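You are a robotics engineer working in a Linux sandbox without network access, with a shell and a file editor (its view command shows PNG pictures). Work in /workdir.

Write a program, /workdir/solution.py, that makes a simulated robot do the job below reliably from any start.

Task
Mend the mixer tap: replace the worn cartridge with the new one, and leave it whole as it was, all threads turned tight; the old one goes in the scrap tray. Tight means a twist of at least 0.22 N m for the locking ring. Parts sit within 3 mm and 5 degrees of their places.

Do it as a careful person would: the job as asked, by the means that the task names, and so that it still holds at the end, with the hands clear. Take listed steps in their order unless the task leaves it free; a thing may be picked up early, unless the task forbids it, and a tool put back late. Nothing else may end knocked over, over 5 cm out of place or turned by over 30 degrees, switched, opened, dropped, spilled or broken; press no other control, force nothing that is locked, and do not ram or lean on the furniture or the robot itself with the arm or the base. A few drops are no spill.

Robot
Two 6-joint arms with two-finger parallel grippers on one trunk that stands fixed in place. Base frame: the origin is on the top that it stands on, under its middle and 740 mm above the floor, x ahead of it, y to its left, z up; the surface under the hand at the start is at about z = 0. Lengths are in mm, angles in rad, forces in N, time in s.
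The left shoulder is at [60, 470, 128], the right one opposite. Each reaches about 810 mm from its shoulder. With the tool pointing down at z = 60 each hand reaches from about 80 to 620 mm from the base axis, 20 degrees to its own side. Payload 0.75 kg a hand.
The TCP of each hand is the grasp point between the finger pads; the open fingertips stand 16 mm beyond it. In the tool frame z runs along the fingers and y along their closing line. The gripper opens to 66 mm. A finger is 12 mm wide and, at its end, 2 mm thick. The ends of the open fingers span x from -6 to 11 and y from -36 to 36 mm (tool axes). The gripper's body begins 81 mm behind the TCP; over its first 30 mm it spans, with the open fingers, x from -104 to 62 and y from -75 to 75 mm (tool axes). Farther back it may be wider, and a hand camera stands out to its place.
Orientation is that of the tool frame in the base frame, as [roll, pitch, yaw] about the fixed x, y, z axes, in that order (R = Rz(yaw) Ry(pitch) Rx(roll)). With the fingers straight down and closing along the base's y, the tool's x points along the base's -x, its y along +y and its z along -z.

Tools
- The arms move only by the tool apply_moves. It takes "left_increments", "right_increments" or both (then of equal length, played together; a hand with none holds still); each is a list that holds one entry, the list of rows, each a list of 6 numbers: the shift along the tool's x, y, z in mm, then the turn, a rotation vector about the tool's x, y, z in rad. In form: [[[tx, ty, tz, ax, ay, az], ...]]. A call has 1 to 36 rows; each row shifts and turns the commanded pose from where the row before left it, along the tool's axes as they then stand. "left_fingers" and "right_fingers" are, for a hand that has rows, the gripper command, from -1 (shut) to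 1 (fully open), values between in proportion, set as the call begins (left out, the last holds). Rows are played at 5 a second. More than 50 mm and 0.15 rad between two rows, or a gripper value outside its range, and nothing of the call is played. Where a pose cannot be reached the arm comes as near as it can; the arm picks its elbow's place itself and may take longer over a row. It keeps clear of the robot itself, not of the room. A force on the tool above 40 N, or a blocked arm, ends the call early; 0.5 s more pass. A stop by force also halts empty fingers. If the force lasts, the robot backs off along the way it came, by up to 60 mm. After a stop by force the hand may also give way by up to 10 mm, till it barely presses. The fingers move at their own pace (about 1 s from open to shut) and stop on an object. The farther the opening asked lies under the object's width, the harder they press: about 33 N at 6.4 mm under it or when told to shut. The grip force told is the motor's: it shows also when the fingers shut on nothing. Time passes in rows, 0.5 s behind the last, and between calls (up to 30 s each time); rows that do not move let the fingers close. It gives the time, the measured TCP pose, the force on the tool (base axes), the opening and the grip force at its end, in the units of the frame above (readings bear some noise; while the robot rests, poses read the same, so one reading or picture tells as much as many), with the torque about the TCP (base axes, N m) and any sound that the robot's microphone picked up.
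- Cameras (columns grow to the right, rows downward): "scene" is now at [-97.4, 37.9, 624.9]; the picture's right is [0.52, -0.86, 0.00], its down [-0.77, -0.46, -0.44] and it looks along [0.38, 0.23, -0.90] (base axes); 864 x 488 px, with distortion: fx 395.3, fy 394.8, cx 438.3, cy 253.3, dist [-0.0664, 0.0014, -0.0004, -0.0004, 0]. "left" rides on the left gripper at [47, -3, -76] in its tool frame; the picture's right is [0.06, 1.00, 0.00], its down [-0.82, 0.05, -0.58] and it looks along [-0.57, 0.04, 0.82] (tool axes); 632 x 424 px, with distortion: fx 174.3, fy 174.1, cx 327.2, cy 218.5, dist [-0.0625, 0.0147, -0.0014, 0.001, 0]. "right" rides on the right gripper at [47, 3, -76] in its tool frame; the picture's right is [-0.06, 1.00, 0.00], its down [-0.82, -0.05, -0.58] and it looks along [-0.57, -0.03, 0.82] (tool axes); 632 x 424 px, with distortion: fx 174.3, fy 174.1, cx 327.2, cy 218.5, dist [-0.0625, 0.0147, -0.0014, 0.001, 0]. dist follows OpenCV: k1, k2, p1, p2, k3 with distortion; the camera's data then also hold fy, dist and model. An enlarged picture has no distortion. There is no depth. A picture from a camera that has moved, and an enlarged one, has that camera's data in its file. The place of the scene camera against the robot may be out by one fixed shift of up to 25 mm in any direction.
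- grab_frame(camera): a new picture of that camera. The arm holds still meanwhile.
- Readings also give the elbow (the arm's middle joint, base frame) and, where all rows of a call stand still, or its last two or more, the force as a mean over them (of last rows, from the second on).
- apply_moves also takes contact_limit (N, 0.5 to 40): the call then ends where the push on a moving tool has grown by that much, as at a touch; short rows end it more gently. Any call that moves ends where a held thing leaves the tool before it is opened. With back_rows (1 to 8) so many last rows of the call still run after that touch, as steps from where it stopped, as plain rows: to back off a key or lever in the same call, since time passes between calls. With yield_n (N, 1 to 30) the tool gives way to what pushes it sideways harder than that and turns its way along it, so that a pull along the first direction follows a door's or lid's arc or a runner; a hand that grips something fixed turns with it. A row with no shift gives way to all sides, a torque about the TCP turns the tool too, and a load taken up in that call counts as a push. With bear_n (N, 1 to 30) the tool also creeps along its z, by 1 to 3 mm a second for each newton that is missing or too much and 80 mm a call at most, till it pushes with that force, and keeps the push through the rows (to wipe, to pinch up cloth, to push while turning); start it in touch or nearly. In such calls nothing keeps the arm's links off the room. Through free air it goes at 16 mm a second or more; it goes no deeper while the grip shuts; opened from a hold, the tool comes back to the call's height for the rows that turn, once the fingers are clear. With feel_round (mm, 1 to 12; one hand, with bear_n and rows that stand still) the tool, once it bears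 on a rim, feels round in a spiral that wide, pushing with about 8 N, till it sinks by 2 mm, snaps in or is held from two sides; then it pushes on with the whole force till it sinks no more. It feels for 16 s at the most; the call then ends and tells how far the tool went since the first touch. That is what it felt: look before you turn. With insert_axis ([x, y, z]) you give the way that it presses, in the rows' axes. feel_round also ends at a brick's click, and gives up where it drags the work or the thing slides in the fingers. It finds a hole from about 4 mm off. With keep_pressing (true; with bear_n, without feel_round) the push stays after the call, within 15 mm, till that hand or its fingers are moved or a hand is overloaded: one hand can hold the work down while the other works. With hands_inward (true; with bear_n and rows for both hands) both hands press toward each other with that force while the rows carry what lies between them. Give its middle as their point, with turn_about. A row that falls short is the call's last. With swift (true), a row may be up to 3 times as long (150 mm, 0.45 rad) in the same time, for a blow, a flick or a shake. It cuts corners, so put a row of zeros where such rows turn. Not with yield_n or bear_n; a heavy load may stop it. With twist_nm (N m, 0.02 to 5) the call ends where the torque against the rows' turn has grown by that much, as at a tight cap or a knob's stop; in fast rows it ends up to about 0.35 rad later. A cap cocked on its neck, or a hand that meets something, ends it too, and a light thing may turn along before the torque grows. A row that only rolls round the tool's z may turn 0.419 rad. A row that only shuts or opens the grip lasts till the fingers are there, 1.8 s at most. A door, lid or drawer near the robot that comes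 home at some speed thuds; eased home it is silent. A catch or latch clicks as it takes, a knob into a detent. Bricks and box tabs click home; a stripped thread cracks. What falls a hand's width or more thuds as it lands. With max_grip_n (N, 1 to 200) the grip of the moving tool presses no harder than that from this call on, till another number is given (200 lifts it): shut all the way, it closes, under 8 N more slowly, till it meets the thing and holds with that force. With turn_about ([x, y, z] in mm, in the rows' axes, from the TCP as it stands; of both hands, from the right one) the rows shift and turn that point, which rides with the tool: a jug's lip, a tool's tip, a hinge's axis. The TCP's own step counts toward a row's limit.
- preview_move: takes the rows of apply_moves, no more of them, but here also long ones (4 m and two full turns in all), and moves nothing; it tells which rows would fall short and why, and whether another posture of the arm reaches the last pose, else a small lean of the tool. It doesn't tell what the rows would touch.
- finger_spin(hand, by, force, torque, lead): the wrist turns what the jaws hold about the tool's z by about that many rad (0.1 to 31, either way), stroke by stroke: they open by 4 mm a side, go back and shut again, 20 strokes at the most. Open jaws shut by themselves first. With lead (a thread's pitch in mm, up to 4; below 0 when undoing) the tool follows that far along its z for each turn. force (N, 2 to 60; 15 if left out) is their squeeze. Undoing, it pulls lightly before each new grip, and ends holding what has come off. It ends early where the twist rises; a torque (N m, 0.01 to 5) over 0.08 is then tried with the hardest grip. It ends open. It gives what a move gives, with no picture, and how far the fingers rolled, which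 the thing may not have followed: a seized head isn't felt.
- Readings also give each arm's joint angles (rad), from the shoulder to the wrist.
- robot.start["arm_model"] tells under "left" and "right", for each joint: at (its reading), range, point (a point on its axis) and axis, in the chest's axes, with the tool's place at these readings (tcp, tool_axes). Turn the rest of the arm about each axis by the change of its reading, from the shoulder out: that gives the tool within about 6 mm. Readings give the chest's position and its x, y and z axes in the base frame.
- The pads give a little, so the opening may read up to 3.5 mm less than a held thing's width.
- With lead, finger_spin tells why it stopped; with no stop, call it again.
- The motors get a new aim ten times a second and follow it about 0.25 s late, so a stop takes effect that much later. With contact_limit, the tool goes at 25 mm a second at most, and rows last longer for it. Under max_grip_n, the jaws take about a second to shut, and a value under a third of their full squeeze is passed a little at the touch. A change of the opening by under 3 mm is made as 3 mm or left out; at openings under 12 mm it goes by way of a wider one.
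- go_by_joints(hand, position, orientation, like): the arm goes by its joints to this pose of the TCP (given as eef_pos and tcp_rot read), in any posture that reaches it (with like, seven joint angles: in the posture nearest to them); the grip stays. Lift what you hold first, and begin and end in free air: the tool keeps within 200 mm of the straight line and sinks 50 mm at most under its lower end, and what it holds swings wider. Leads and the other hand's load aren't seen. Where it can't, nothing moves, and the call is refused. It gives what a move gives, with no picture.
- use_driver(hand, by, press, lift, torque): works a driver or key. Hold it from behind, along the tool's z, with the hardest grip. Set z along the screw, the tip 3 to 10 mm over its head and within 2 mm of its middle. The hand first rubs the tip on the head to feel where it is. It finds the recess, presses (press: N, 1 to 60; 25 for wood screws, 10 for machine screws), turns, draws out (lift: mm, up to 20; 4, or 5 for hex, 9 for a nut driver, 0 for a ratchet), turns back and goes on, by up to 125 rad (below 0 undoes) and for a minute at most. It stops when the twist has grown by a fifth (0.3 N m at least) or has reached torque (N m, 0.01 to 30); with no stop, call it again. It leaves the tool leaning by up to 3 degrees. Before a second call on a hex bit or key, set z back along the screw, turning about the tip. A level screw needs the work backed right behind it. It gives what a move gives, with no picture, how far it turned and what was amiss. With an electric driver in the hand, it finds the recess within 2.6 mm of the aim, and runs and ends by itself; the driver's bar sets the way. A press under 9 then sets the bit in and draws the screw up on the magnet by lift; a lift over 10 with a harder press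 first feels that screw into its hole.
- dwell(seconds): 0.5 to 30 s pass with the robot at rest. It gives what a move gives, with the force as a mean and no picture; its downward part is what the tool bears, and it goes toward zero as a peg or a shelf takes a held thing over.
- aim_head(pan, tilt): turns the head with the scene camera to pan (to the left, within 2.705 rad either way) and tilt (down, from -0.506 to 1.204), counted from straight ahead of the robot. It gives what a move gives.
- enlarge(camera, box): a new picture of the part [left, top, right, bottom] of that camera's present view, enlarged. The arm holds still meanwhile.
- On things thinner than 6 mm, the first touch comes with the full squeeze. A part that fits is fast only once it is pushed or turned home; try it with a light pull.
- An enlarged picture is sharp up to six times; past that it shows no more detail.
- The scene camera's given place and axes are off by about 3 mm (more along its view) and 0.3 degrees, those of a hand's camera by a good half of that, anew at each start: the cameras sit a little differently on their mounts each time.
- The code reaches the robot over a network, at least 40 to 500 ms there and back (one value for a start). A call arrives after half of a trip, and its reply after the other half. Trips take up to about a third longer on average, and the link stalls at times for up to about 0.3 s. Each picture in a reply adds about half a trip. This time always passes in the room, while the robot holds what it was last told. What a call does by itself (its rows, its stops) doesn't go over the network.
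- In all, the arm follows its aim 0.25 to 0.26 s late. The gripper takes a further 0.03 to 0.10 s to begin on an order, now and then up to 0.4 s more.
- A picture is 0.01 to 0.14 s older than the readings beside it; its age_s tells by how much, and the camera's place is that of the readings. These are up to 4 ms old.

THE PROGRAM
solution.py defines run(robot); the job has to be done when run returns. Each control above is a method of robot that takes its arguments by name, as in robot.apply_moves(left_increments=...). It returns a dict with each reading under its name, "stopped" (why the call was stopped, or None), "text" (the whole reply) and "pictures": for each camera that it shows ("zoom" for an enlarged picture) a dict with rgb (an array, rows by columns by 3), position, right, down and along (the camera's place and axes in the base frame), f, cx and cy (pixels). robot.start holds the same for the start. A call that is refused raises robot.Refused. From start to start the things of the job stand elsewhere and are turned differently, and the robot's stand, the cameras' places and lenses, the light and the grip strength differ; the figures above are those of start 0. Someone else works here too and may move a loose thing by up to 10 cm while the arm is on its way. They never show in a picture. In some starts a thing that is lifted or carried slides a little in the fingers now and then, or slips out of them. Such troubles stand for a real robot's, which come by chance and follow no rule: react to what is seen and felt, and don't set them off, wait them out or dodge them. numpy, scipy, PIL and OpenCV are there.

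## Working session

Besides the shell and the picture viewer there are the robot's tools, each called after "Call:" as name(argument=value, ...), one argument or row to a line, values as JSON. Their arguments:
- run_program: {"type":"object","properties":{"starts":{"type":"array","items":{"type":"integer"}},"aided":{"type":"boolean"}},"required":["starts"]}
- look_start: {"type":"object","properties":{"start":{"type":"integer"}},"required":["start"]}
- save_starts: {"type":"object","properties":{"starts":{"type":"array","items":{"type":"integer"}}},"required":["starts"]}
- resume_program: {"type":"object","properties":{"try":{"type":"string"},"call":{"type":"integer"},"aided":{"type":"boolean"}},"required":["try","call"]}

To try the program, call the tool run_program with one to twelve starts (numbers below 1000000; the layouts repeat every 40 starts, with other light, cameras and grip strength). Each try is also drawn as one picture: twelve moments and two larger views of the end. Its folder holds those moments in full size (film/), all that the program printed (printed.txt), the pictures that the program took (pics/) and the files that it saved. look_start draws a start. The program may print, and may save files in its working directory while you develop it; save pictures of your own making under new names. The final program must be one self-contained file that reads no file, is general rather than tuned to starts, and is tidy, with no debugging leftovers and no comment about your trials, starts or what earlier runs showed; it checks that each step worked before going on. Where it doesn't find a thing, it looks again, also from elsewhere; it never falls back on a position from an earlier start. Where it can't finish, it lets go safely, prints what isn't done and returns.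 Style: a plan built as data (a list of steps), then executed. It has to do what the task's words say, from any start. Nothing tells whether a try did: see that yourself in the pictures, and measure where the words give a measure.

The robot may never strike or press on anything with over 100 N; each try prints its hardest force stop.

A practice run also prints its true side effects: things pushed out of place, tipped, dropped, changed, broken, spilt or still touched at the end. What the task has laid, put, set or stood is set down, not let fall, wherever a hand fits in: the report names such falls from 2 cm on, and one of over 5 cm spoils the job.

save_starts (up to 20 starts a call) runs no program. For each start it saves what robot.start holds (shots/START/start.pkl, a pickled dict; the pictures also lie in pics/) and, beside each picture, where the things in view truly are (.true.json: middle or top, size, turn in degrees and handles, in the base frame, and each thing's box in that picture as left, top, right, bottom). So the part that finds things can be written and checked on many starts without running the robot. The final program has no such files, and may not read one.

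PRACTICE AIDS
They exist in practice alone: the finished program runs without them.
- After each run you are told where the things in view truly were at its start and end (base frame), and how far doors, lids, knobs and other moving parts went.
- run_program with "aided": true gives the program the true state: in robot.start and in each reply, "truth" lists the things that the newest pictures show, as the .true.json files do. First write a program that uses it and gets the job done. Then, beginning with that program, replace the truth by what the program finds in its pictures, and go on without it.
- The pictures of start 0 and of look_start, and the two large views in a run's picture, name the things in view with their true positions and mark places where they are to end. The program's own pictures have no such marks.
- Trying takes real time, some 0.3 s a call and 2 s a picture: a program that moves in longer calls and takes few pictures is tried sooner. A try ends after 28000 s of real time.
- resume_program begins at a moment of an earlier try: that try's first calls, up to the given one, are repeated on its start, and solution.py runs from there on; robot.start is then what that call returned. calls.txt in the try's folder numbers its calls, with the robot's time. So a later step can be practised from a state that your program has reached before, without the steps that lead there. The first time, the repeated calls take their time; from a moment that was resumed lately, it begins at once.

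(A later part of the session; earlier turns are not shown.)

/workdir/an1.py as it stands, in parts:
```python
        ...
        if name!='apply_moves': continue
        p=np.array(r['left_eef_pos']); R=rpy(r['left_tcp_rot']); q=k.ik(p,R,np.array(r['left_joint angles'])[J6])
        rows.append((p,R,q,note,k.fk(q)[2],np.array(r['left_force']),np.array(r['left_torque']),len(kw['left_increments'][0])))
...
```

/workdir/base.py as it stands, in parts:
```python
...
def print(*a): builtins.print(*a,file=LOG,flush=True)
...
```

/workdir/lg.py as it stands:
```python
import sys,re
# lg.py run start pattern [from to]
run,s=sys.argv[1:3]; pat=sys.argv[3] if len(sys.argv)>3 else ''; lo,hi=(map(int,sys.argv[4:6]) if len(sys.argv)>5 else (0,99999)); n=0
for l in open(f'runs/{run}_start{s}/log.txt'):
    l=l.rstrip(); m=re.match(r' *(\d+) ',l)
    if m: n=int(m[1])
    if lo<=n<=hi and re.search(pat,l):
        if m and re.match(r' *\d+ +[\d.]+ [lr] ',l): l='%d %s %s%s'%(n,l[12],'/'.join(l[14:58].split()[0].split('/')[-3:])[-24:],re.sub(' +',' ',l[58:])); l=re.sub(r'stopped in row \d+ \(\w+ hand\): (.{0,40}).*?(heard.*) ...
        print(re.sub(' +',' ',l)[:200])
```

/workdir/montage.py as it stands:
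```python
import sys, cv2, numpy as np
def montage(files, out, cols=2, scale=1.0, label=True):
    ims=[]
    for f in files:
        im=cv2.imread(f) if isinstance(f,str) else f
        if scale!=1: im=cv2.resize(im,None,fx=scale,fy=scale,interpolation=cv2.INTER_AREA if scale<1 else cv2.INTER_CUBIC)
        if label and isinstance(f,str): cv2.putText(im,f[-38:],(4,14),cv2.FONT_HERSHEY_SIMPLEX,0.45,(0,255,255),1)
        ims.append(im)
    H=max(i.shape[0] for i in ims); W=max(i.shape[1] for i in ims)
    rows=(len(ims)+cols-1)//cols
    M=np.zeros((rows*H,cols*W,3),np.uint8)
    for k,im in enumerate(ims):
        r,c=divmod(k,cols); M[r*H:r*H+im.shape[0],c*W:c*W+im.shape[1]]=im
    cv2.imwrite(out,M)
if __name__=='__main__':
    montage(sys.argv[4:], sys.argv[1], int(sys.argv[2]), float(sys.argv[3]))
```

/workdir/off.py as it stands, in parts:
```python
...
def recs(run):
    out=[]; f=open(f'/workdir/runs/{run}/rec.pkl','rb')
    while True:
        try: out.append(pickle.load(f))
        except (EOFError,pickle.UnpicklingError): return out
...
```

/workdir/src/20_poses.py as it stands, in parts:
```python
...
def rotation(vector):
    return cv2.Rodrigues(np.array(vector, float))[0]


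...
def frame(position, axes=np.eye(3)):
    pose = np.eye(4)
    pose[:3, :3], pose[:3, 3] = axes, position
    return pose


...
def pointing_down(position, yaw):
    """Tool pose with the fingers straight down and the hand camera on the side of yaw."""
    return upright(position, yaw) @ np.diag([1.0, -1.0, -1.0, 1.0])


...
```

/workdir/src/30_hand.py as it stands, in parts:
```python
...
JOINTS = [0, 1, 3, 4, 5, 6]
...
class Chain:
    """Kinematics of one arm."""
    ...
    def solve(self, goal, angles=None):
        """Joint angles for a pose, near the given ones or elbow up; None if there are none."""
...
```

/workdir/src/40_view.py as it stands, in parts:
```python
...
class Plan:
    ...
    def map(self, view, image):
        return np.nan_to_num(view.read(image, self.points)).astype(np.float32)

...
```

```bash
cd /workdir && for s in 166 167 ; do echo "== $s"; python3 lg.py 027 $s 'DROP|TROUBLE|GRIP|out of reach|STOP|SEEN' | cut -c1-175 | sed 's/recover\/stand_up\///' | head -75; done
```

```text
== 166
DROP lever [168.76 70.93 0. ] 252.0 0.2030255627633588
 84 SEEN3 left lever near [220. -19. 18.] score 0.45 at [198. -2. 19.] tilt 85 low -1.0 err [-1. -0. -0.] TRUE [211. -45. 17.] 90 (1 s)
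 86 GRIP slant 7 side 3 swing 92 lean 90 height 9.2 q [ 1.3 0.55 1.48 -0.13 1.02 -2.08]
 90 SEEN4 left lever near [216. -33. 18.] score 0.48 at [197. 0. 18.] tilt 87 low -2.7 err [-2. 3. -2.] TRUE [211. -45. 17.] 90 (1 s)
 160 SEEN3 left lever near [143. 92. 18.] score 0.41 at [145. 74. 14.] tilt 87 low -6.8 err [ 5. 3. -4.] TRUE [172. 100. 17.] 90 (1 s)
 175 SEEN3 right lever near [143. 92. 18.] score 0.49 at [144. 70. 17.] tilt 87 low -3.4 err [ 6. -2. -1.] TRUE [172. 100. 17.] 90 (1 s)
 177 GRIP slant 3 side 3 swing 86 lean 90 height 9.1 q [ 1.41 0.87 0.88 0.04 1.44 -0.34]
 180 SEEN4 right lever near [164. 99. 18.] score 0.42 at [149. 74. 17.] tilt 88 low -3.3 err [11. 2. -0.] TRUE [172. 100. 17.] 90 (1 s)
 207 TROUBLE turn_over/put_aside/carry/travel: the right arm was stopped on its way (stopped in row 4 (right hand): the held thing left the tool; the commande
 228 SEEN3 left lever near [177. 107. 18.] score 0.65 at [167. 102. 39.] tilt 176 low 2.7 err [-0. 1. 3.] TRUE [204. 114. 16.] 174 (1 s)
 230 GRIP slant 44 side 4 swing 138 lean 90 height 8.9 q [ 1.54 0.11 2.41 -1.61 0.49 -1.11]
 234 SEEN4 left lever near [192. 111. 18.] score 0.65 at [168. 102. 36.] tilt 176 low -0.3 err [2. 0. 0.] TRUE [204. 114. 16.] 174 (1 s)
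 263 TROUBLE turn_over/put_aside/carry/check_hold: the lever slipped out
DROP locking ring [420. 430. 0.] 196.89746067875467 0.36831871496337215
 336 SEEN3 left locking ring near [419. 471. 18.] score 0.76 at [427. 463. 26.] tilt 179 low 2.4 err [ 7. -3. 1.] TRUE [420. 465. 12.] 180 (1 s)
 336 GRIP slant 41 side 1 swing 138 lean 90 height 7.0 q [-0.13 0.67 1.45 0.22 1.71 0.32]
 338 SEEN4 left locking ring near [427. 463. 18.] score 0.80 at [427. 463. 25.] tilt 178 low 1.3 err [ 6. -3. 0.] TRUE [420. 465. 12.] 180 (1 s)
 401 SEEN3 left locking ring near [453. 374. 18.] score 0.64 at [457. 367. 24.] tilt 93 low -3.4 err [ 4. -1. -3.] TRUE [442. 361. 27.] 93 (1 s)
 401 GRIP slant 41 side 4 swing 52 lean 10 height 11.0 q [ 0.56 0.22 2.24 -1.28 0.63 2.11]
 403 SEEN4 left locking ring near [447. 361. 18.] score 0.62 at [460. 368. 29.] tilt 93 low 1.6 err [7. 1. 2.] TRUE [442. 361. 27.] 93 (1 s)
 465 SEEN3 left locking ring near [449. 374. 18.] score 0.78 at [458. 368. 1.] tilt 0 low 0.8 err [ 5. -4. 1.] TRUE [453. 371. 12.] 0 (1 s)
DROP worn cartridge [312.53 25.82 0. ] 232.0 0.1
 516 SEEN3 left worn cartridge near [400. 20. 18.] score 0.07 at [374. 69. 33.] tilt 117 low -2.0 err [ 61. 214. -1.] TRUE [ 316. -175. 18.] 90 (1 s)
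 526 SEEN3 right worn cartridge near [400. 20. 18.] score 0.13 at [381. 60. 15.] tilt 64 low -0.7 err [ 63. 204. 12.] TRUE [ 316. -175. 18.] 90 (1 s)
 536 SEEN3 left worn cartridge near [367. 18. 58.] score -0.24 at [343. 48. 45.] tilt 24 low 37.5 err [ 15. 214. 58.] TRUE [ 316. -175. 18.] 90 (1 s)
 546 SEEN3 right worn cartridge near [367. 18. 58.] score -0.29 at [300. 2. 84.] tilt 122 low 44.0 err [ 12. 178. 48.] TRUE [ 316. -175. 18.] 90 (1 s)
 558 SEEN3 left worn cartridge near [215. 180. 18.] score 0.25 at [162. 166. 10.] tilt 27 low 1.9 err [-155. 357. 22.] TRUE [ 316. -175. 18.] 90 (1 s)
 568 SEEN3 right worn cartridge near [ 303. -160. 18.] score 0.50 at [ 298. -139. 19.] tilt 90 low 1.0 err [-1. 6. 1.] TRUE [ 316. -175. 18.] 90 (1 s)
 568 GRIP slant 3 side 2 swing 92 lean 90 height 6.0 q [ 0.91 0.35 1.8 -0.02 1.04 1.96]
 571 SEEN4 right worn cartridge near [ 313. -165. 18.] score 0.49 at [ 302. -143. 21.] tilt 90 low 3.3 err [3. 2. 3.] TRUE [ 316. -175. 18.] 90 (1 s)
 644 SEEN3 left worn cartridge near [143. 29. 18.] score 0.55 at [131. 57. 19.] tilt 90 low 1.3 err [0. 2. 1.] TRUE [150. 27. 18.] 90 (1 s)
 646 GRIP slant 2 side 1 swing 92 lean 90 height 6.9 q [ 1.4 0.43 1.69 -0.09 1.01 -2.69]
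 650 SEEN4 left worn cartridge near [148. 33. 18.] score 0.54 at [131. 58. 17.] tilt 89 low -0.2 err [ 1. 2. -0.] TRUE [150. 27. 18.] 90 (1 s)
 711 SEEN3 left worn cartridge near [113. 78. 18.] score 0.50 at [136. 50. 19.] tilt 88 low 1.8 err [-0. 2. 2.] TRUE [117. 75. 18.] 90 (1 s)
 713 GRIP slant 48 side 1 swing 40 lean 0 height 4.5 q [ 1.65 0.21 2.38 -1.91 0.51 2.39]
 716 SEEN4 left worn cartridge near [119. 75. 18.] score 0.56 at [141. 49. 17.] tilt 88 low -0.5 err [ 4. 2. -0.] TRUE [117. 75. 18.] 90 (1 s)
 776 SEEN3 left worn cartridge near [313. 476. 18.] score 0.53 at [319. 467. 2.] tilt 0 low 1.6 err [ 7. -1. 2.] TRUE [312. 468. 34.] 0 (1 s)
DROP new cartridge [120. 70. 0.] 252.0 0.12408848990134538
 834 SEEN3 left new cartridge near [172. 136. 18.] score 0.67 at [171. 116. 18.] tilt 89 low 0.4 err [-0. 2. 0.] TRUE [204. 106. 18.] 90 (1 s)
 836 GRIP slant 4 side 3 swing 92 lean 90 height 5.8 q [ 1.22 0.25 1.97 -0.05 0.86 -2.19]
 840 SEEN4 left new cartridge near [200. 109. 18.] score 0.66 at [172. 117. 18.] tilt 89 low 0.4 err [1. 2. 0.] TRUE [204. 106. 18.] 90 (1 s)
 909 SEEN3 left new cartridge near [118. 73. 18.] score 0.64 at [138. 51. 19.] tilt 90 low 1.8 err [-0. 3. 2.] TRUE [119. 75. 18.] 90 (1 s)
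 911 GRIP slant 50 side 4 swing 40 lean 0 height 1.5 q [ 1.68 0.23 2.37 -1.85 0.59 2.3 ]
 914 SEEN4 left new cartridge near [121. 75. 18.] score 0.64 at [141. 50. 18.] tilt 90 low 0.5 err [2. 3. 0.] TRUE [119. 75. 18.] 90 (1 s)
 979 SEEN3 left new cartridge near [162. 49. 18.] score 0.61 at [159. 49. 1.] tilt 0 low 1.1 err [-0. 2. 1.] TRUE [159. 46. 34.] 0 (1 s)
== 167
DROP lever [-80. 150. 0.] 126.33399112792448 0.3424998965655527
 81 SEEN3 left lever near [-79. 150. 18.] score -0.75 at [-29. 81. 14.] tilt 45 low -0.3 err [-189. 164. 752.] TRUE [ 139. -48. -722.] 90 (1 s)
 91 SEEN3 left lever near [-78. 179. 18.] score -0.36 at [-84. 181. 26.] tilt 35 low 4.3 err [-205. 269. 745.] TRUE [ 139. -48. -722.] 90 (1 s)
 101 SEEN3 left lever near [179. -26. 160.] score 0.40 at [174. -29. 175.] tilt 176 low 126.9 err [ 45. 54. 873.] TRUE [ 139. -48. -722.] 90 (1 s)
 115 SEEN3 right lever near [179. -26. 160.] score 0.32 at [174. -20. 163.] tilt 179 low 121.7 err [ 48. 64. 863.] TRUE [ 139. -48. -722.] 90 (1 s)
 115 TROUBLE recover/stand_up: the lever has fallen where it cannot be seen or reached
 134 SEEN3 right lever near [ 70. -582. 18.] score 0.02 at [ 6. -558. 29.] tilt 124 low -7.5 err [ -94. -530. 759.] TRUE [ 139. -48. -722.] 90 (1 s)
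 144 SEEN3 right lever near [ 129. -626. 18.] score -0.30 at [ 105. -612. 10.] tilt 35 low -2.2 err [ -51. -569. 772.] TRUE [ 139. -48. -722.] 90 (1 s)
 155 SEEN3 left lever near [-79. 150. 18.] score -0.40 at [-86. 148. 19.] tilt 86 low -1.2 err [-215. 152. 745.] TRUE [ 139. -48. -722.] 90 (1 s)
 165 SEEN3 left lever near [-78. 179. 18.] score -0.36 at [-63. 176. 20.] tilt 86 low -0.3 err [-180. 262. 741.] TRUE [ 139. -48. -722.] 90 (1 s)
 175 SEEN3 left lever near [179. -26. 160.] score 0.24 at [173. -33. 190.] tilt 177 low 148.3 err [ 34. 53. 890.] TRUE [ 139. -48. -722.] 90 (1 s)
 187 SEEN3 right lever near [179. -26. 160.] score 0.32 at [180. -21. 140.] tilt 0 low 139.8 err [ 43. 65. 884.] TRUE [ 139. -48. -722.] 90 (1 s)
 187 TROUBLE recover/stand_up: the lever has fallen where it cannot be seen or reached
DROP locking ring [364.94 264.31 0. ] 129.6729466650232 0.3707471367891352
 263 SEEN3 left locking ring near [289. 282. 18.] score 0.62 at [278. 290. 25.] tilt 92 low -2.5 err [-4. 3. -2.] TRUE [287. 275. 27.] 93 (1 s)
 263 GRIP slant 35 side 1 swing 57 lean 16 height 13.5 q [ 0.85 0.37 1.89 -0.17 1.47 2.85]
 265 SEEN4 left locking ring near [282. 278. 18.] score 0.65 at [278. 288. 28.] tilt 92 low 0.3 err [-5. 1. 0.] TRUE [287. 275. 27.] 93 (1 s)
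 329 SEEN3 left locking ring near [362. 297. 18.] score 0.80 at [356. 290. -2.] tilt 1 low -2.2 err [-4. 2. -1.] TRUE [361. 287. 12.] 0 (1 s)
DROP worn cartridge [-140. 250. 0.] 133.97901772878652 0.2211575392523867
 382 SEEN3 left worn cartridge near [-124. 340. 18.] score 0.56 at [-144. 309. 18.] tilt 89 low 0.8 err [-3. -7. 1.] TRUE [-118. 340. 18.] 90 (1 s)
 384 GRIP slant 3 side 2 swing 92 lean 90 height 6.7 q [ 2.46 -0.1 2.44 0.08 0.85 0.08]
 387 SEEN4 left worn cartridge near [-124. 331. 18.] score 0.59 at [-146. 309. 17.] tilt 89 low -0.4 err [-5. -7. -0.] TRUE [-118. 340. 18.] 90 (1 s)
 449 SEEN3 left worn cartridge near [-22. 297. 18.] score 0.51 at [-38. 271. 17.] tilt 88 low -0.3 err [-2. -5. 1.] TRUE [-22. 306. 18.] 90 (1 s)
 451 GRIP slant 2 side 2 swing 86 lean 90 height 7.2 q [ 2.06 -0.27 2.61 -0.01 0.78 0.06]
 454 SEEN4 left worn cartridge near [-26. 298. 18.] score 0.56 at [-41. 269. 16.] tilt 89 low -1.8 err [-4. -6. -2.] TRUE [-22. 306. 18.] 90 (1 s)
 518 SEEN3 left worn cartridge near [-22. 302. 18.] score 0.53 at [-38. 272. 18.] tilt 89 low 0.5 err [-2. -4. 1.] TRUE [-21. 307. 18.] 90 (1 s)
 520 GRIP slant 3 side 1 swing 92 lean 90 height 7.4 q [ 2.02 -0.22 2.56 0.05 0.86 -0.04]
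 523 SEEN4 left worn cartridge near [-25. 299. 18.] score 0.56 at [-39. 271. 16.] tilt 89 low -1.9 err [-3. -6. -2.] TRUE [-21. 307. 18.] 90 (1 s)
 590 SEEN3 left worn cartridge near [-22. 302. 18.] score 0.53 at [-38. 271. 20.] tilt 89 low 2.2 err [-3. -5. 2.] TRUE [-21. 307. 18.] 90 (1 s)
 592 GRIP slant 3 side 1 swing 92 lean 90 height 7.4 q [ 2.02 -0.22 2.56 0.05 0.86 -0. ]
 595 SEEN4 left worn cartridge near [-26. 299. 18.] score 0.56 at [-39. 270. 16.] tilt 89 low -1.6 err [-4. -6. -1.] TRUE [-21. 307. 18.] 90 (1 s)
 659 SEEN3 left worn cartridge near [-22. 297. 18.] score 0.53 at [-38. 272. 19.] tilt 90 low 1.7 err [-3. -5. 1.] TRUE [-21. 307. 18.] 90 (1 s)
 661 GRIP slant 2 side 1 swing 92 lean 90 height 6.6 q [ 2.01 -0.23 2.57 0.07 0.85 -0.05]
 664 SEEN4 left worn cartridge near [-26. 299. 18.] score 0.56 at [-40. 271. 16.] tilt 90 low -1.2 err [-4. -6. -1.] TRUE [-21. 307. 18.] 90 (1 s)
 712 TROUBLE recover/stand_up: the worn cartridge does not stay on its foot
 733 SEEN3 left worn cartridge near [-22. 306. 18.] score 0.52 at [-35. 271. 20.] tilt 89 low 2.4 err [-3. -5. 2.] TRUE [-18. 306. 18.] 90 (1 s)
 735 GRIP slant 2 side 0 swing 92 lean 90 height 7.8 q [ 2.02 -0.23 2.56 0.04 0.86 -0.01]
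 738 SEEN4 left worn cartridge near [-23. 298. 18.] score 0.55 at [-36. 270. 17.] tilt 89 low -1.0 err [-4. -6. -1.] TRUE [-18. 306. 18.] 90 (1 s)
 801 SEEN3 left worn cartridge near [-22. 297. 18.] score 0.54 at [-37. 272. 17.] tilt 89 low -0.1 err [-2. -5. 0.] TRUE [-21. 307. 18.] 90 (1 s)
 803 GRIP slant 5 side 5 swing 92 lean 90 height 5.0 q [ 1.95 -0.21 2.56 0.14 0.86 -0.15]
 806 SEEN4 left worn cartridge near [-25. 299. 18.] score 0.56 at [-39. 271. 16.] tilt 89 low -1.7 err [-4. -6. -1.] TRUE [-21. 307. 18.] 90 (1 s)
 870 SEEN3 left worn cartridge near [-22. 306. 18.] score 0.53 at [-37. 271. 17.] tilt 88 low -0.9 err [-2. -4. 0.] TRUE [-20. 305. 18.] 90 (1 s)
 872 GRIP slant 2 side 0 swing 86 lean 90 height 7.9 q [ 2.03 -0.27 2.61 0.02 0.78 -0. ]
 875 SEEN4 left worn cartridge near [-24. 298. 18.] score 0.56 at [-39. 269. 15.] tilt 88 low -2.2 err [-4. -5. -1.] TRUE [-20. 305. 18.] 90 (1 s)
 940 SEEN3 left worn cartridge near [-22. 302. 18.] score 0.53 at [-38. 271. 18.] tilt 89 low 0.8 err [-2. -4. 1.] TRUE [-21. 306. 18.] 90 (1 s)
 942 GRIP slant 4 side 3 swing 92 lean 90 height 6.2 q [ 1.99 -0.22 2.56 0.09 0.86 -0.1 ]
 945 SEEN4 left worn cartridge near [-25. 299. 18.] score 0.55 at [-39. 271. 16.] tilt 89 low -1.1 err [-3. -5. -1.] TRUE [-21. 306. 18.] 90 (1 s)
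1009 SEEN3 left worn cartridge near [-27. 287. 18.] score 0.52 at [-38. 270. 17.] tilt 88 low -0.2 err [-2. -4. 1.] TRUE [-21. 305. 18.] 90 (1 s)
1011 GRIP slant 3 side 2 swing 86 lean 90 height 7.0 q [ 2. -0.27 2.61 0.08 0.78 -0.06]
1014 SEEN4 left worn cartridge near [-25. 297. 18.] score 0.56 at [-40. 269. 15.] tilt 88 low -2.2 err [-4. -5. -2.] TRUE [-21. 305. 18.] 90 (1 s)
1060 TROUBLE recover/stand_up: the worn cartridge does not stay on its foot
DROP new cartridge [440. 430. 0.] 146.56657060111246 0.3432229704391781
1121 SEEN3 left new cartridge near [483. 496. 18.] score 0.69 at [453. 458. 19.] tilt 90 low 1.7 err [-7. 2. 1.] TRUE [476. 486. 18.] 90 (1 s)
1121 GRIP slant 44 side 0 swing 46 lean 5 height 4.0 q [-0.28 0.67 1.46 0.57 1.61 -2.5 ]
1124 SEEN4 left new cartridge near [466. 485. 18.] score 0.70 at [453. 456. 16.] tilt 90 low -1.4 err [-8. -0. -2.] TRUE [476. 486. 18.] 90 (1 s)
1156 TROUBLE turn_over/put_aside/carry/check_hold: the new cartridge slipped out
1176 SEEN3 left new cartridge near [318. 141. 18.] score -0.07 at [370. 122. 25.] tilt 102 low -0.2 err [ -88. -354. -0.] TRUE [464. 509. 18.] 90 (1 s)
1184 SEEN3 left new cartridge near [240. 39. 18.] score 0.15 at [250. 44. 40.] tilt 123 low -0.4 err [-241. -462. 4.] TRUE [464. 509. 18.] 90 (1 s)
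1195 SEEN3 right new cartridge near [240. 39. 18.] score 0.07 at [234. 22. 9.] tilt 58 low -6.2 err [-229. -516. 9.] TRUE [464. 509. 18.] 90 (1 s)
1207 SEEN3 left new cartridge near [219. 38. 58.] score -0.09 at [244. 72. 64.] tilt 98 low 41.2 err [-253. -436. 41.] TRUE [464. 509. 18.] 90 (1 s)
1219 SEEN3 right new cartridge near [219. 38. 58.] score -0.12 at [255. 41. 67.] tilt 100 low 43.8 err [-242. -465. 44.] TRUE [464. 509. 18.] 90 (1 s)
1232 SEEN3 left new cartridge near [210. -16. 58.] score -0.38 at [198. 9. 84.] tilt 127 low 40.0 err [-262. -527. 46.] TRUE [464. 509. 18.] 90 (1 s)
1243 SEEN3 right new cartridge near [210. -16. 58.] score -0.38 at [157. -23. 74.] tilt 125 low 32.0 err [-279. -532. 37.] TRUE [464. 509. 18.] 90 (1 s)
1254 SEEN3 left new cartridge near [342. 64. 18.] score -0.28 at [349. 87. 10.] tilt 31 low 0.9 err [-116. -440. 21.] TRUE [464. 509. 18.] 90 (1 s)
1264 SEEN3 right new cartridge near [342. 64. 18.] score -0.15 at [387. 20. 26.] tilt 101 low 1.9 err [-110. -492. 2.] TRUE [464. 509. 18.] 90 (1 s)
1275 SEEN3 left new cartridge near [415. 93. 18.] score -0.45 at [476. 75. 24.] tilt 106 low -2.8 err [ -19. -440. -3.] TRUE [464. 509. 18.] 90 (1 s)
1282 SEEN3 left new cartridge near [342. -19. 18.] score -0.16 at [390. -46. 10.] tilt 45 low -2.6 err [ -70. -531. 16.] TRUE [464. 509. 18.] 90 (1 s)
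1292 SEEN3 right new cartridge near [342. -19. 18.] score 0.00 at [404. -64. 22.] tilt 104 low -4.3 err [ -93. -573. -4.] TRUE [464. 509. 18.] 90 (1 s)
1303 SEEN3 left new cartridge near [478. 180. 18.] score -0.36 at [484. 108. 34.] tilt 111 low 4.9 err [ 17. -370. 4.] TRUE [464. 509. 18.] 90 (1 s)
1314 SEEN3 left new cartridge near [ 83. 266. 18.] score -0.46 at [ 98. 311. 38.] tilt 119 low 1.4 err [-356. -170. 4.] TRUE [464. 509. 18.] 90 (1 s)
1324 SEEN3 left new cartridge near [120. 321. 18.] score 0.07 at [173. 332. 35.] tilt 121 low -3.2 err [-309. -200. -0.] TRUE [464. 509. 18.] 90 (1 s)
1334 SEEN3 left new cartridge near [179. -26. 160.] score -0.00 at [168. -51. 145.] tilt 24 low 137.9 err [-296. -547. 158.] TRUE [464. 509. 18.] 90 (1 s)
1346 SEEN3 right new cartridge near [179. -26. 160.] score 0.07 at [186. -43. 187.] tilt 133 low 137.7 err [-283. -528. 146.] TRUE [464. 509. 18.] 90 (1 s)
1346 TROUBLE recover/stand_up: the new cartridge has fallen where it cannot be seen or reached
```

```bash
cd /workdir && f() { python3 lg.py 027 $1 'DROP|TROUBLE|GRIP|out of reach|STOP|SEEN' $2 $3 | sed 's/recover\/stand_up\///; s/ near / /; s/ score / /; s/ q \[.*//; s/locking //; s/ cartridge//; s/ (. s)//; s/at \[[^]]*\] //' | cut -c1-150 | awk '!($2=="SEEN3" && match($0,/\] (-[0-9.]+|0\.[01][0-9]|0\.2[0-9]) tilt/))'; }; for s in 168 169 ; do echo "== $s"; f $s | head -70; done
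```

```text
== 168
73 l drop/travel/follow p 30.4 84.9 254.1 tilt13.7 q6-0.40 F 4.0 13.2 -9.1 tw-0.02 w 42.9 out of reach
 73 TROUBLE drop/travel: the left arm was stopped on its way (out of reach)
DROP lever [280. 490. 0.] 208.85772971440485 0.448194245430985
 153 SEEN3 left lever [323. 374. 18.] 0.62 tilt 178 low 2.7 err [ 5. -2. 5.] TRUE [291. 346. 16.] 174
 154 GRIP slant 41 side 2 swing 138 lean 90 height 21.7
 157 SEEN4 left lever [305. 352. 18.] 0.62 tilt 177 low 1.2 err [2. 1. 3.] TRUE [291. 346. 16.] 174
 235 SEEN3 left lever [-144. 161. 18.] 0.44 tilt 88 low 1.1 err [1. 3. 0.] TRUE [-140. 120. 17.] 90
 235 GRIP slant 3 side 2 swing 86 lean 90 height 9.0
 237 SEEN4 left lever [-144. 135. 18.] 0.43 tilt 88 low -1.1 err [ 4. 1. -3.] TRUE [-140. 120. 17.] 90
 306 SEEN3 left lever [-114. 190. 18.] 0.38 tilt 89 low 4.8 err [1. 0. 9.] TRUE [-139. 210. 17.] 90
 386 SEEN3 left lever [-120. 171. 18.] 0.44 tilt 85 low -2.1 err [ 4. 3. -2.] TRUE [-139. 210. 17.] 90
 386 GRIP slant 2 side 2 swing 86 lean 90 height 9.9
 388 SEEN4 left lever [-123. 208. 18.] 0.42 tilt 89 low -4.1 err [ 1. -2. -3.] TRUE [-139. 210. 17.] 90
 456 SEEN3 left lever [-95. 258. 18.] 0.44 tilt 90 low 2.2 err [1. 3. 5.] TRUE [-117. 272. 17.] 90
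 456 GRIP slant 3 side 2 swing 92 lean 90 height 9.4
 458 SEEN4 left lever [-104. 269. 18.] 0.45 tilt 90 low -2.8 err [ 2. -2. -1.] TRUE [-117. 272. 17.] 90
 523 SEEN3 left lever [-80. 321. 18.] 0.50 tilt 89 low -4.2 err [ 3. -1. -2.] TRUE [-113. 325. 17.] 90
 525 GRIP slant 4 side 3 swing 92 lean 90 height 8.7
 529 SEEN4 left lever [-97. 322. 18.] 0.45 tilt 89 low -0.3 err [4. 6. 2.] TRUE [-113. 325. 17.] 90
 581 TROUBLE recover/stand_up: the lever does not stay on its foot
 602 SEEN3 left lever [-114. 185. 18.] 0.46 tilt 90 low 1.4 err [4. 3. 2.] TRUE [-113. 210. 17.] 90
 604 GRIP slant 33 side 5 swing 57 lean 16 height 8.3
 607 SEEN4 left lever [-104. 201. 18.] 0.43 tilt 90 low -1.5 err [-0. 1. -1.] TRUE [-113. 210. 17.] 90
 668 SEEN3 left lever [-134. 156. 18.] 0.59 tilt 4 low -1.9 err [ 2. 3. -4.] TRUE [-147. 125. 23.] 0
DROP ring [177.98 -14.21 0. ] 232.0 0.1
942 l see_fallen/travel/follow p 226.5 -44.9 230.3 tilt 4.8 q6-1.37 F 4.9-13.6 1.9 tw 0.08 w 66.1 out of reach
 942 TROUBLE see_fallen/travel: the left arm was stopped on its way (out of reach)
1158 SEEN3 left ring [165. -32. 160.] 0.74 tilt 40 low 131.7 err [ 1. 1. -4.] TRUE [162. -21. 162.] 41
1158 NO GRIP
1170 SEEN3 right ring [165. -32. 160.] 0.77 tilt 48 low 123.8 err [ 34. -4. -10.] TRUE [162. -21. 162.] 41
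1170 NO GRIP
1170 TROUBLE recover/stand_up: the ring has fallen where it cannot be seen or reached
1180 TROUBLE drop/fetch/take_off/pull_loose/grip_on_tap: the worn is not to be seen on the tap
1187 TROUBLE drop/fetch/take_off/pull_loose/grip_on_tap: the worn is not to be seen on the tap
== 169
DROP lever [47.27 60.12 0. ] 252.0 0.24826292163597313
 86 SEEN3 left lever [ 75. 296. 18.] 0.45 tilt 88 low -3.0 err [ 7. -2. -0.] TRUE [ 59. 300. 17.] 90
 88 GRIP slant 32 side 8 swing 57 lean 16 height 6.7
 91 SEEN4 left lever [ 77. 290. 18.] 0.42 tilt 89 low -3.0 err [-2. -4. -1.] TRUE [ 59. 300. 17.] 90
 158 SEEN3 left lever [-42. 204. 18.] 0.57 tilt 2 low 2.4 err [ 3. -1. 2.] TRUE [-19. 179. 23.] 0
DROP ring [-54.18 215.01 0. ] 138.46987904127081 0.52881820678116
 242 SEEN3 left ring [-81. 296. 18.] 0.80 tilt 179 low 2.5 err [-233. 318. -189.] TRUE [162. -30. 202.] 0
 244 GRIP slant 43 side 1 swing 138 lean 90 height 2.6
 247 SEEN4 left ring [-71. 288. 18.] 0.73 tilt 170 low -2.1 err [-237. 319. -190.] TRUE [162. -30. 202.] 0
 320 SEEN3 left ring [400. 306. 18.] 0.66 tilt 90 low -1.5 err [ 1. -0. -1.] TRUE [387. 295. 26.] 90
 320 GRIP slant 45 side 3 swing 46 lean 5 height 11.4
 322 SEEN4 left ring [389. 295. 18.] 0.61 tilt 91 low 1.4 err [ 8. -5. 2.] TRUE [387. 295. 26.] 90
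 351 TROUBLE turn_over/put_aside/carry/travel: the left arm was stopped on its way (stopped in row 9 (left hand): the held thing left the tool; the co
 368 SEEN3 left ring [507. 423. 18.] 0.65 tilt 93 low -1.8 err [-2. -2. -2.] TRUE [488. 407. 27.] 93
 368 GRIP slant 40 side 20 swing 57 lean 16 height 5.3
 371 SEEN4 left ring [487. 405. 18.] 0.62 tilt 93 low -3.0 err [ 8. -4. -3.] TRUE [488. 407. 27.] 93
 434 SEEN3 left ring [-144. 141. 18.] 0.82 tilt 1 low 3.0 err [ 3. -2. 4.] TRUE [-138. 138. 12.] 0
DROP worn [158.27 -28.68 0. ] 232.0 0.1
 575 SEEN3 right worn [165. -28. 160.] 0.40 tilt 57 low 122.3 err [ 8. -7. -4.] TRUE [158. -14. 159.] 51
 575 TROUBLE recover/stand_up: the worn has fallen where it cannot be seen or reached
 689 SEEN3 right worn [165. -28. 160.] 0.60 tilt 52 low 121.5 err [ 8. -7. -3.] TRUE [158. -14. 159.] 51
 689 NO GRIP
 689 TROUBLE recover/stand_up: the worn has fallen where it cannot be seen or reached
DROP new [477.1 306.88 0. ] 121.62618983778131 0.5704885764027543
 747 SEEN3 left new [463. 335. 18.] 0.63 tilt 1 low 1.0 err [-0. -2. 1.] TRUE [452. 326. 34.] 0
```

```bash
cd /workdir && f() { python3 lg.py 027 $1 'DROP|TROUBLE|GRIP|out of reach|STOP|SEEN' $2 $3 | sed 's/recover\/stand_up\///; s/ near / /; s/ score / /; s/ q \[.*//; s/locking //; s/ cartridge//; s/ (. s)//; s/at \[[^]]*\] //' | cut -c1-150 | awk '!($2=="SEEN3" && match($0,/\] (-[0-9.]+|0\.[01][0-9]|0\.2[0-9]) tilt/))'; }; for s in 170 173 ; do echo "== $s"; f $s | head -70; done
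```

```text
== 170
DROP lever [ 0. 210. 0.] 140.0380352744077 0.5173779323897185
 80 SEEN3 left lever [157. 263. 18.] 0.69 tilt 180 low 1.1 err [-5. -4. 5.] TRUE [168. 290. 16.] 174
 82 GRIP slant 43 side 0 swing 138 lean 90 height 22.5
 86 SEEN4 left lever [159. 274. 18.] 0.68 tilt 178 low -3.8 err [-1. -3. -0.] TRUE [168. 290. 16.] 174
 153 SEEN3 left lever [ 65. 180. 18.] 0.50 tilt 87 low -2.1 err [ 2. -1. -2.] TRUE [ 49. 146. 17.] 90
 155 GRIP slant 3 side 3 swing 86 lean 90 height 8.9
 159 SEEN4 left lever [ 61. 152. 18.] 0.49 tilt 88 low -3.3 err [-2. 1. -3.] TRUE [ 49. 146. 17.] 90
 231 SEEN3 left lever [327. 204. 18.] 0.45 tilt 94 low -2.0 err [ 0. 3. -3.] TRUE [315. 230. 17.] 90
 231 GRIP slant 2 side 0 swing 92 lean 90 height 13.2
 233 SEEN4 left lever [313. 220. 18.] 0.43 tilt 93 low -3.0 err [ 5. -2. -4.] TRUE [315. 230. 17.] 90
 262 TROUBLE turn_over/put_aside/carry/check_hold: the lever slipped out
 282 SEEN3 left lever [313. 214. 18.] 0.66 tilt 179 low 5.3 err [-4. -7. 9.] TRUE [286. 241. 16.] 174
 282 GRIP slant 43 side 0 swing 138 lean 90 height 20.8
 284 SEEN4 left lever [282. 221. 18.] 0.64 tilt 179 low -3.6 err [-2. -3. 1.] TRUE [286. 241. 16.] 174
 424 SEEN3 left lever [342. 191. 18.] 0.43 tilt 88 low -2.0 err [-2. 5. 1.] TRUE [380. 163. 17.] 90
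 424 GRIP slant 3 side 2 swing 86 lean 90 height 9.8
 426 SEEN4 left lever [365. 166. 18.] 0.40 tilt 88 low -3.9 err [-1. -4. -1.] TRUE [380. 163. 17.] 90
 491 SEEN3 left lever [342. 214. 18.] 0.47 tilt 93 low -1.7 err [-2. 2. 2.] TRUE [311. 221. 17.] 90
 491 GRIP slant 1 side 0 swing 92 lean 90 height 11.9
 493 SEEN4 left lever [321. 221. 18.] 0.43 tilt 92 low -2.6 err [1. 3. 0.] TRUE [311. 221. 17.] 90
 558 SEEN3 left lever [347. 219. 18.] 0.49 tilt 94 low -2.5 err [-1. 2. -0.] TRUE [313. 222. 17.] 90
 558 GRIP slant 3 side 3 swing 92 lean 90 height 10.7
 560 SEEN4 left lever [324. 222. 18.] 0.44 tilt 93 low -1.4 err [-1. 2. 1.] TRUE [313. 222. 17.] 90
 630 SEEN3 left lever [347. 219. 18.] 0.48 tilt 94 low 0.6 err [-2. 2. 2.] TRUE [311. 222. 17.] 90
 630 GRIP slant 6 side 6 swing 92 lean 90 height 8.8
 632 SEEN4 left lever [322. 221. 18.] 0.50 tilt 93 low -3.1 err [-4. -4. -1.] TRUE [311. 222. 17.] 90
 675 TROUBLE recover/stand_up: the lever does not stay on its foot
DROP ring [121.65 99.55 0. ] 252.0 0.16854240120040753
 756 SEEN3 left ring [ 75. 117. 18.] 0.86 tilt 0 low -2.7 err [ 1. -0. -2.] TRUE [ 80. 111. 12.] 0
DROP worn [-20. 170. 0.] 206.30266340083665 0.4272952067493178
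 802 SEEN3 left worn [-90. 136. 18.] 0.45 tilt 84 low -1.1 err [-0. -2. 2.] TRUE [-87. 133. 18.] 90
 804 GRIP slant 9 side 4 swing 92 lean 90 height 7.0
 807 SEEN4 left worn [-85. 134. 18.] 0.54 tilt 88 low -1.4 err [ 1. -3. -1.] TRUE [-87. 133. 18.] 90
 878 SEEN3 left worn [ 55. 258. 18.] 0.54 tilt 90 low 0.8 err [-2. -1. 1.] TRUE [ 58. 265. 18.] 90
 880 GRIP slant 2 side 0 swing 92 lean 90 height 7.4
 883 SEEN4 left worn [ 56. 261. 18.] 0.55 tilt 90 low -0.2 err [-1. -2. -0.] TRUE [ 58. 265. 18.] 90
 947 SEEN3 left worn [ 55. 258. 18.] 0.52 tilt 89 low -0.5 err [-1. -0. -0.] TRUE [ 59. 267. 18.] 90
 949 GRIP slant 3 side 0 swing 92 lean 90 height 7.9
 952 SEEN4 left worn [ 58. 263. 18.] 0.24 tilt 91 low -2.0 err [ 6. -41. -2.] TRUE [ 33. 313. 18.] 90
 972 TROUBLE turn_over: the fingers missed the worn
 993 SEEN3 left worn [ 21. 292. 18.] 0.54 tilt 88 low 0.3 err [-2. -1. 1.] TRUE [ 33. 313. 18.] 90
 995 GRIP slant 4 side 0 swing 92 lean 90 height 7.7
 999 SEEN4 left worn [ 32. 308. 18.] 0.55 tilt 88 low -1.0 err [-2. -1. -0.] TRUE [ 33. 313. 18.] 90
1072 SEEN3 left worn [ 31. 248. 18.] 0.58 tilt 89 low -2.1 err [-0. 0. -2.] TRUE [ 41. 256. 18.] 90
1075 GRIP slant 32 side 3 swing 57 lean 16 height 6.5
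1079 SEEN4 left worn [ 43. 254. 18.] 0.58 tilt 90 low -0.2 err [ 0. -1. -0.] TRUE [ 41. 256. 18.] 90
1147 SEEN3 left worn [ 55. 238. 18.] 0.62 tilt 0 low 2.6 err [-1. -1. 3.] TRUE [ 59. 230. 34.] 0
DROP new [ 14.51 131.14 0. ] 148.20912129639206 0.5127386281564434
1201 SEEN3 left new [ 2. 180. 18.] 0.64 tilt 0 low 2.3 err [-1. -1. 2.] TRUE [ 7. 175. 34.] 0
== 173
DROP lever [-100. 290. 0.] 129.8841197200458 0.5625069333924244
 174 SEEN3 left lever [187. -23. 160.] 0.31 tilt 2 low 147.0 err [1120. 159. 891.] TRUE [-939. -151. -722.] 90
 186 SEEN3 right lever [187. -23. 160.] 0.35 tilt 174 low 143.6 err [1119. 168. 883.] TRUE [-939. -151. -722.] 90
 186 TROUBLE recover/stand_up: the lever has fallen where it cannot be seen or reached
 282 SEEN3 right lever [187. -23. 160.] 0.37 tilt 177 low 144.4 err [1118. 168. 883.] TRUE [-939. -151. -722.] 90
 282 TROUBLE recover/stand_up: the lever has fallen where it cannot be seen or reached
DROP ring [197.45 -31.94 0. ] 232.0 0.1
 553 SEEN3 left ring [187. -23. 160.] 0.75 tilt 38 low 135.6 err [ 1. 1. -1.] TRUE [187. -34. 163.] 39
 555 GRIP slant 42 side 6 swing 80 lean 90 height 11.8
 558 SEEN4 left ring [188. -33. 160.] 0.75 tilt 38 low 133.9 err [-1. 1. -3.] TRUE [187. -34. 163.] 39
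 625 SEEN3 left ring [313. 209. 18.] 0.61 tilt 90 low -2.8 err [-5. 4. -3.] TRUE [306. 205. 27.] 93
 625 GRIP slant 39 side 7 swing 52 lean 10 height 8.9
 628 SEEN4 left ring [301. 209. 18.] 0.65 tilt 91 low -0.8 err [-7. 0. -1.] TRUE [306. 205. 27.] 93
 693 SEEN3 left ring [309. 190. 18.] 0.75 tilt 1 low -2.4 err [-5. 3. -2.] TRUE [305. 186. 12.] 0
DROP worn [460. 310. 0.] 178.26742868558625 0.584957893952694
734 l see_fallen/travel/follow p 565.4 351.5 237.8 tilt 1.1 q6-2.05 F-10.0 2.8 -3.1 tw 0.02 w 66.1 out of reach
 734 TROUBLE see_fallen/travel: the left arm was stopped on its way (out of reach)
 750 SEEN3 left worn [537. 301. 18.] 0.51 tilt 88 low -1.7 err [-10. 8. -1.] TRUE [546. 314. 18.] 90
 750 GRIP slant 15 side 3 swing 103 lean 90 height 6.0
 753 SEEN4 left worn [533. 322. 18.] 0.50 tilt 89 low -0.7 err [-11. 7. -0.] TRUE [546. 314. 18.] 90
 822 SEEN3 left worn [-75. 165. 18.] 0.54 tilt 89 low 0.1 err [-3. -8. 1.] TRUE [-61. 168. 18.] 90
 824 GRIP slant 43 side 2 swing 46 lean 5 height 3.5
 828 SEEN4 left worn [-67. 160. 18.] 0.60 tilt 89 low 0.6 err [-4. -6. 1.] TRUE [-61. 168. 18.] 90
 892 SEEN3 left worn [-119. 151. 18.] 0.56 tilt 1 low 2.2 err [ -2. -10. 2.] TRUE [-119. 156. 34.] 0
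DROP new [233.72 263.85 0. ] 181.8746423824669 0.22664466873980743
 952 SEEN3 left new [260. 277. 18.] 0.60 tilt 40 low -0.1 err [-8. 1. 1.] TRUE [262. 274. 36.] 39
 952 GRIP slant 1 side 1 swing 40 lean 0 height 17.6
 954 SEEN4 left new [252. 275. 18.] 0.62 tilt 40 low -1.8 err [-7. 1. -0.] TRUE [262. 274. 36.] 39
1015 SEEN3 left new [ 66. 194. 18.] 0.59 tilt 0 low 2.6 err [-4. -4. 3.] TRUE [ 66. 194. 34.] 0
```

```bash
cd /workdir && python3 lg.py 027 166 '' 196 208 | cut -c1-150; echo; python3 lg.py 027 166 '' 252 263| cut -c1-150; echo;  python3 lg.py 027 170 '' 250 262| cut -c1-150; echo; python3 lg.py 027 167 '' 1143 1156| cut -c1-150; echo; python3 lg.py 027 169 '' 340 351| cut -c1-150; python3 - <<'EOF'
from off import *
for run,n in (('027_start173',734),('027_start168',942),('027_start168',73)):
    R=recs(run); print(R[n][2]['text'][:600].replace('\n',' | ')); print(R[n][2]['left_joint angles'])
EOF
```

```text
196 r and_up/turn_over/fingers p 148.3 83.0 26.3 tilt 3.4 q6-0.35 F -3.3-13.0 0.4 tw-0.01 w 43.6
197 r turn_over/move/follow p 148.6 82.5 32.9 tilt 3.6 q6-0.35 F 0.5 0.0 -7.7 tw 0.01 w 43.6
198 r turn_over/move/follow p 149.9 84.0 79.9 tilt 3.5 q6-0.36 F -2.5-14.3 -4.1 tw 0.02 w 43.6
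 200 picture scene recover/stand_up/turn_over/put_aside/parking/survey
 202 picture scene recover/stand_up/turn_over/put_aside/parking/survey
 204 picture scene recover/stand_up/turn_over/put_aside/parking/survey
207 r carry/travel/follow p 150.0 83.0 154.0 tilt 2.4 q6-0.36 F 1.7 12.3 4.5 tw-0.02 w 0.0 STOP the held thing left the tool; the comman heard: thud
 207 TROUBLE recover/stand_up/turn_over/put_aside/carry/travel: the right arm was stopped on its way (stopped in row 4 (right hand): the held thing le
208 r free_hands/fingers p 148.8 83.0 160.8 tilt 2.7 q6-0.36 F -0.7 -3.7 -5.6 tw-0.03 w 0.0

 253 picture scene recover/stand_up/turn_over/put_aside/parking/survey
 255 picture scene recover/stand_up/turn_over/put_aside/parking/survey
 257 picture scene recover/stand_up/turn_over/put_aside/parking/survey
261 l carry/travel/follow p 34.6 232.1 71.3 tilt48.4 q6-2.26 F 1.5 -1.7 6.4 tw 0.06 w 0.0
 262 picture left recover/stand_up/turn_over/put_aside/carry/check_hold
 262 MATCH recover/stand_up/turn_over/put_aside/carry/check_hold lever share 0.00 none (0.1 s)
263 l carry/check_hold/fingers p 34.4 233.2 70.1 tilt48.3 q6-2.25 F 1.6 -3.2 -1.8 tw 0.01 w 0.0
 263 TROUBLE recover/stand_up/turn_over/put_aside/carry/check_hold: the lever slipped out

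250 l stand_up/turn_over/press p 334.2 190.6 25.4 tilt 1.8 q6 0.83 F -2.3 1.8 -2.2 tw-0.07 w 63.6
251 l and_up/turn_over/fingers p 334.4 190.7 25.5 tilt 1.9 q6 0.83 F 3.7 -2.7 0.2 tw-0.02 w 43.3
252 l turn_over/move/follow p 333.4 191.8 33.8 tilt 1.7 q6 0.83 F -1.1 1.2 -9.4 tw 0.03 w 43.3
253 l turn_over/move/follow p 332.8 191.2 84.3 tilt 1.6 q6 0.83 F -1.9 -0.2 0.4 tw 0.01 w 0.0 STOP the held thing left the tool; the comman 
 255 picture scene recover/stand_up/turn_over/put_aside/parking/survey
 257 picture scene recover/stand_up/turn_over/put_aside/parking/survey
 259 picture scene recover/stand_up/turn_over/put_aside/parking/survey
260 l carry/travel/follow p 330.9 189.7 58.5 tilt 1.1 q6 0.79 F 2.4 -2.2 5.1 tw 0.07 w 0.0
 261 picture left recover/stand_up/turn_over/put_aside/carry/check_hold
 261 MATCH recover/stand_up/turn_over/put_aside/carry/check_hold lever share 0.17 none (0.1 s)
262 l carry/check_hold/fingers p 331.2 189.2 57.6 tilt 1.0 q6 0.79 F 3.5 -4.1 -0.3 tw-0.03 w 0.0
 262 TROUBLE recover/stand_up/turn_over/put_aside/carry/check_hold: the lever slipped out

1143 l turn_over/move/follow p 464.5 478.7 30.1 tilt44.4 q6-2.49 F 4.1 0.3 -7.8 tw 0.03 w 33.3
1144 l turn_over/move/follow p 481.4 507.8 68.9 tilt44.2 q6-2.45 F 6.5 2.0 0.8 tw-0.06 w 0.0 STOP the held thing left the tool; the comman 
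1146 picture scene recover/stand_up/turn_over/put_aside/parking/survey
1148 picture scene recover/stand_up/turn_over/put_aside/parking/survey
1150 picture scene recover/stand_up/turn_over/put_aside/parking/survey
1154 l carry/travel/follow p 81.6 257.8 54.4 tilt39.3 q6 0.81 F 0.4 -2.1 5.4 tw 0.10 w 0.0
1155 picture left recover/stand_up/turn_over/put_aside/carry/check_hold
1155 MATCH recover/stand_up/turn_over/put_aside/carry/check_hold new cartridge share 0.00 none (0.3 s)
1156 l carry/check_hold/fingers p 82.0 261.5 50.6 tilt38.4 q6 0.82 F 7.8 -8.1 -3.9 tw-0.04 w 0.0
1156 TROUBLE recover/stand_up/turn_over/put_aside/carry/check_hold: the new cartridge slipped out

340 l turn_over/settle/nudge p 391.5 288.8 31.6 tilt44.3 q6 2.07 F 4.4 -3.6 -8.2 tw 0.08 w 65.9
341 l stand_up/turn_over/press p 391.6 288.8 31.7 tilt44.3 q6 2.07 F -2.7 1.7 -3.3 tw-0.03 w 65.9
342 l and_up/turn_over/fingers p 391.8 288.7 32.0 tilt44.5 q6 2.07 F -2.5 0.3 -0.3 tw-0.05 w 51.5
343 l turn_over/move/follow p 392.2 289.1 40.7 tilt44.4 q6 2.03 F -0.1 2.2 -8.9 tw 0.01 w 51.5
344 l turn_over/move/follow p 362.2 274.1 74.1 tilt44.7 q6 1.97 F 0.8 0.9 -9.7 tw 0.02 w 51.5
 346 picture scene recover/stand_up/turn_over/put_aside/parking/survey
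 348 picture scene recover/stand_up/turn_over/put_aside/parking/survey
 350 picture scene recover/stand_up/turn_over/put_aside/parking/survey
351 l carry/travel/follow p 362.1 273.6 239.3 tilt28.8 q6 1.87 F 6.6 -6.6 5.1 tw 0.03 w 0.0 STOP the held thing left the tool; the comman heard: thud
 351 TROUBLE recover/stand_up/turn_over/put_aside/carry/travel: the left arm was stopped on its way (stopped in row 9 (left hand): the held thing left
clock: 1485.0 | left_eef_pos: [557.3, 340.2, 241.9] | left_tcp_rot: [3.117, 0.082, 0.822] | left_force: [-10.0, 2.8, -3.1] | left_torque: [0.03, 0.24, -0.04] | left_gripper_width: 66.1 | left_gripper_force: 0.0 | left_joint angles: [0.223, 0.775, 0.0, 0.311, 0.094, 2.073, -2.051] | left_elbow: [306.0, 413.7, 301.2] | left hand out of reach, approached as far as the arm can: row 18 (row 18: the arm is stretched; short by 6.0 mm and 0.035 rad) | right_eef_pos: [298.8, -438.0, 332.5] | right_tcp_rot: [-3.135, 0.002, 3.139] | right_force: [-0.9, -0.2, 0.7] | right_torque: [-0.02, -0.03, -0.02] | right_gripper_width: 66.1 | rig
[0.223, 0.775, 0.0, 0.311, 0.094, 2.073, -2.051]
clock: 1552.7 | left_eef_pos: [231.5, -44.8, 229.9] | left_tcp_rot: [3.051, -0.002, 0.522] | left_force: [4.9, -13.6, 1.9] | left_torque: [0.31, 0.1, -0.07] | left_gripper_width: 66.1 | left_gripper_force: 0.1 | left_joint angles: [1.257, 0.806, 0.0, 0.295, -0.023, 1.953, -1.374] | left_elbow: [140.0, 225.0, 293.0] | left hand out of reach, approached as far as the arm can: row 9 (row 9: the arm is stretched; short by 6.0 mm and 0.052 rad) | right_eef_pos: [301.1, -438.7, 333.2] | right_tcp_rot: [-3.133, 0.0, -3.136] | right_force: [1.7, -0.2, -0.5] | right_torque: [0.0, 0.04, 0.04] | right_gripper_width: 66.1 | right_grip
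[1.257, 0.806, 0.0, 0.295, -0.023, 1.953, -1.374]
clock: 79.9 | left_eef_pos: [35.0, 82.2, 255.5] | left_tcp_rot: [2.882, -0.054, 1.0] | left_force: [4.0, 13.2, -9.1] | left_torque: [-0.34, 0.13, -0.08] | left_gripper_width: 42.9 | left_gripper_force: 33.0 | left_joint angles: [1.77, 0.059, 0.0, 1.429, -0.262, 1.606, -0.394] | left_elbow: [45.0, 394.0, 424.0] | left hand out of reach, approached as far as the arm can: row 14 (row 14: the arm would meet the robot's body; short by 22.0 mm and 0.052 rad) | right_eef_pos: [300.3, -469.7, 326.3] | right_tcp_rot: [-3.138, -0.007, 3.138] | right_force: [-0.8, 0.5, -1.0] | right_torque: [0.02, 0.03, 0.04] | right_gripper_width:
[1.77, 0.059, 0.0, 1.429, -0.262, 1.606, -0.394]
```

```bash
cd /workdir && cat > t1.py <<'EOF'
from off import *
import re
for run in sorted(os.path.basename(d) for d in glob.glob('runs/02[47]_*')):
    R=recs(run); st=R[0][2]; out=[]
    for side in ('left','right'):
        ch=Chain(st['arm_model'][side],np.array(st['chest position'])); Q=[]
        for n,(name,kw,r,who) in enumerate(R):
            if name=='apply_moves' and side+'_increments' in kw:
                ro,pi,ya=r[side+'_tcp_rot']; P=frame(r[side+'_eef_pos'],rotation([0,0,ya])@rotation([0,pi,0])@rotation([ro,0,0])); a=np.array(r[side+'_joint angles'])[JOINTS]
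                if a[2]<0.6:
                    e=ch.solve(P,a); Q.append((round(a[2],2),None if e is None else round(e[2],2),n,'STRETCH' if 'stretched' in r['text'] else '',who.split('/')[-3]))
        if Q: print(run,side,ch.low[2].round(2),len(Q),[tuple(map(str,q)) for q in sorted(Q,key=lambda q:q[0])[:3]])
for z in (150,180,200,223,232,242,255):
    ch=Chain(st['arm_model']['left'],np.array(st['chest position']))
    print(z,[None if (a:=ch.solve(pointing_down([60+r,470,z],np.pi))) is None else round(float(a[2]),2) for r in (480,490,500,512,520,530,540)])
EOF
python3 t1.py
```

```text
024_start44 left 0.33 6 [('0.28', '0.28', '32', '', 'pull_loose'), ('0.35', '0.35', '28', '', 'calibrate'), ('0.38', '0.38', '17', '', 'calibrate')]
024_start59 left 0.33 7 [('0.31', '0.3', '17', '', 'calibrate'), ('0.32', '0.32', '32', '', 'pull_loose'), ('0.33', '0.32', '28', '', 'calibrate')]
024_start81 left 0.33 4 [('0.39', '0.4', '252', '', 'search'), ('0.4', '0.41', '40', '', 'search'), ('0.4', '0.41', '43', '', 'pull_loose')]
024_start81 right 0.33 2 [('0.28', '0.28', '206', '', 'search'), ('0.43', '0.43', '209', '', 'pick')]
024_start87 left 0.33 22 [('0.31', '0.3', '30', '', 'pull_loose'), ('0.33', '0.33', '23', '', 'calibrate'), ('0.36', '0.35', '26', '', 'calibrate')]
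024_start89 left 0.33 5 [('0.33', '0.33', '30', '', 'pull_loose'), ('0.36', '0.36', '26', '', 'calibrate'), ('0.42', '0.42', '15', '', 'calibrate')]
024_start91 left 0.33 19 [('0.37', '0.37', '17', '', 'calibrate'), ('0.4', '0.4', '39', '', 'see_on_tap'), ('0.44', '0.45', '25', '', 'calibrate')]
024_start93 left 0.33 11 [('0.36', '0.36', '26', '', 'calibrate'), ('0.41', '0.42', '23', '', 'calibrate'), ('0.42', '0.42', '449', '', 'let_go')]Traceback (most recent call last):
  File "/workdir/t1.py", line 11, in <module>
    e=ch.solve(P,a); Q.append((round(a[2],2),None if e is None else round(e[2],2),n,'STRETCH' if 'stretched' in r['text'] else '',who.split('/')[-3]))
                                                                                                                                  ~~~~~~~~~~~~~~^^^^
IndexError: list index out of range
```

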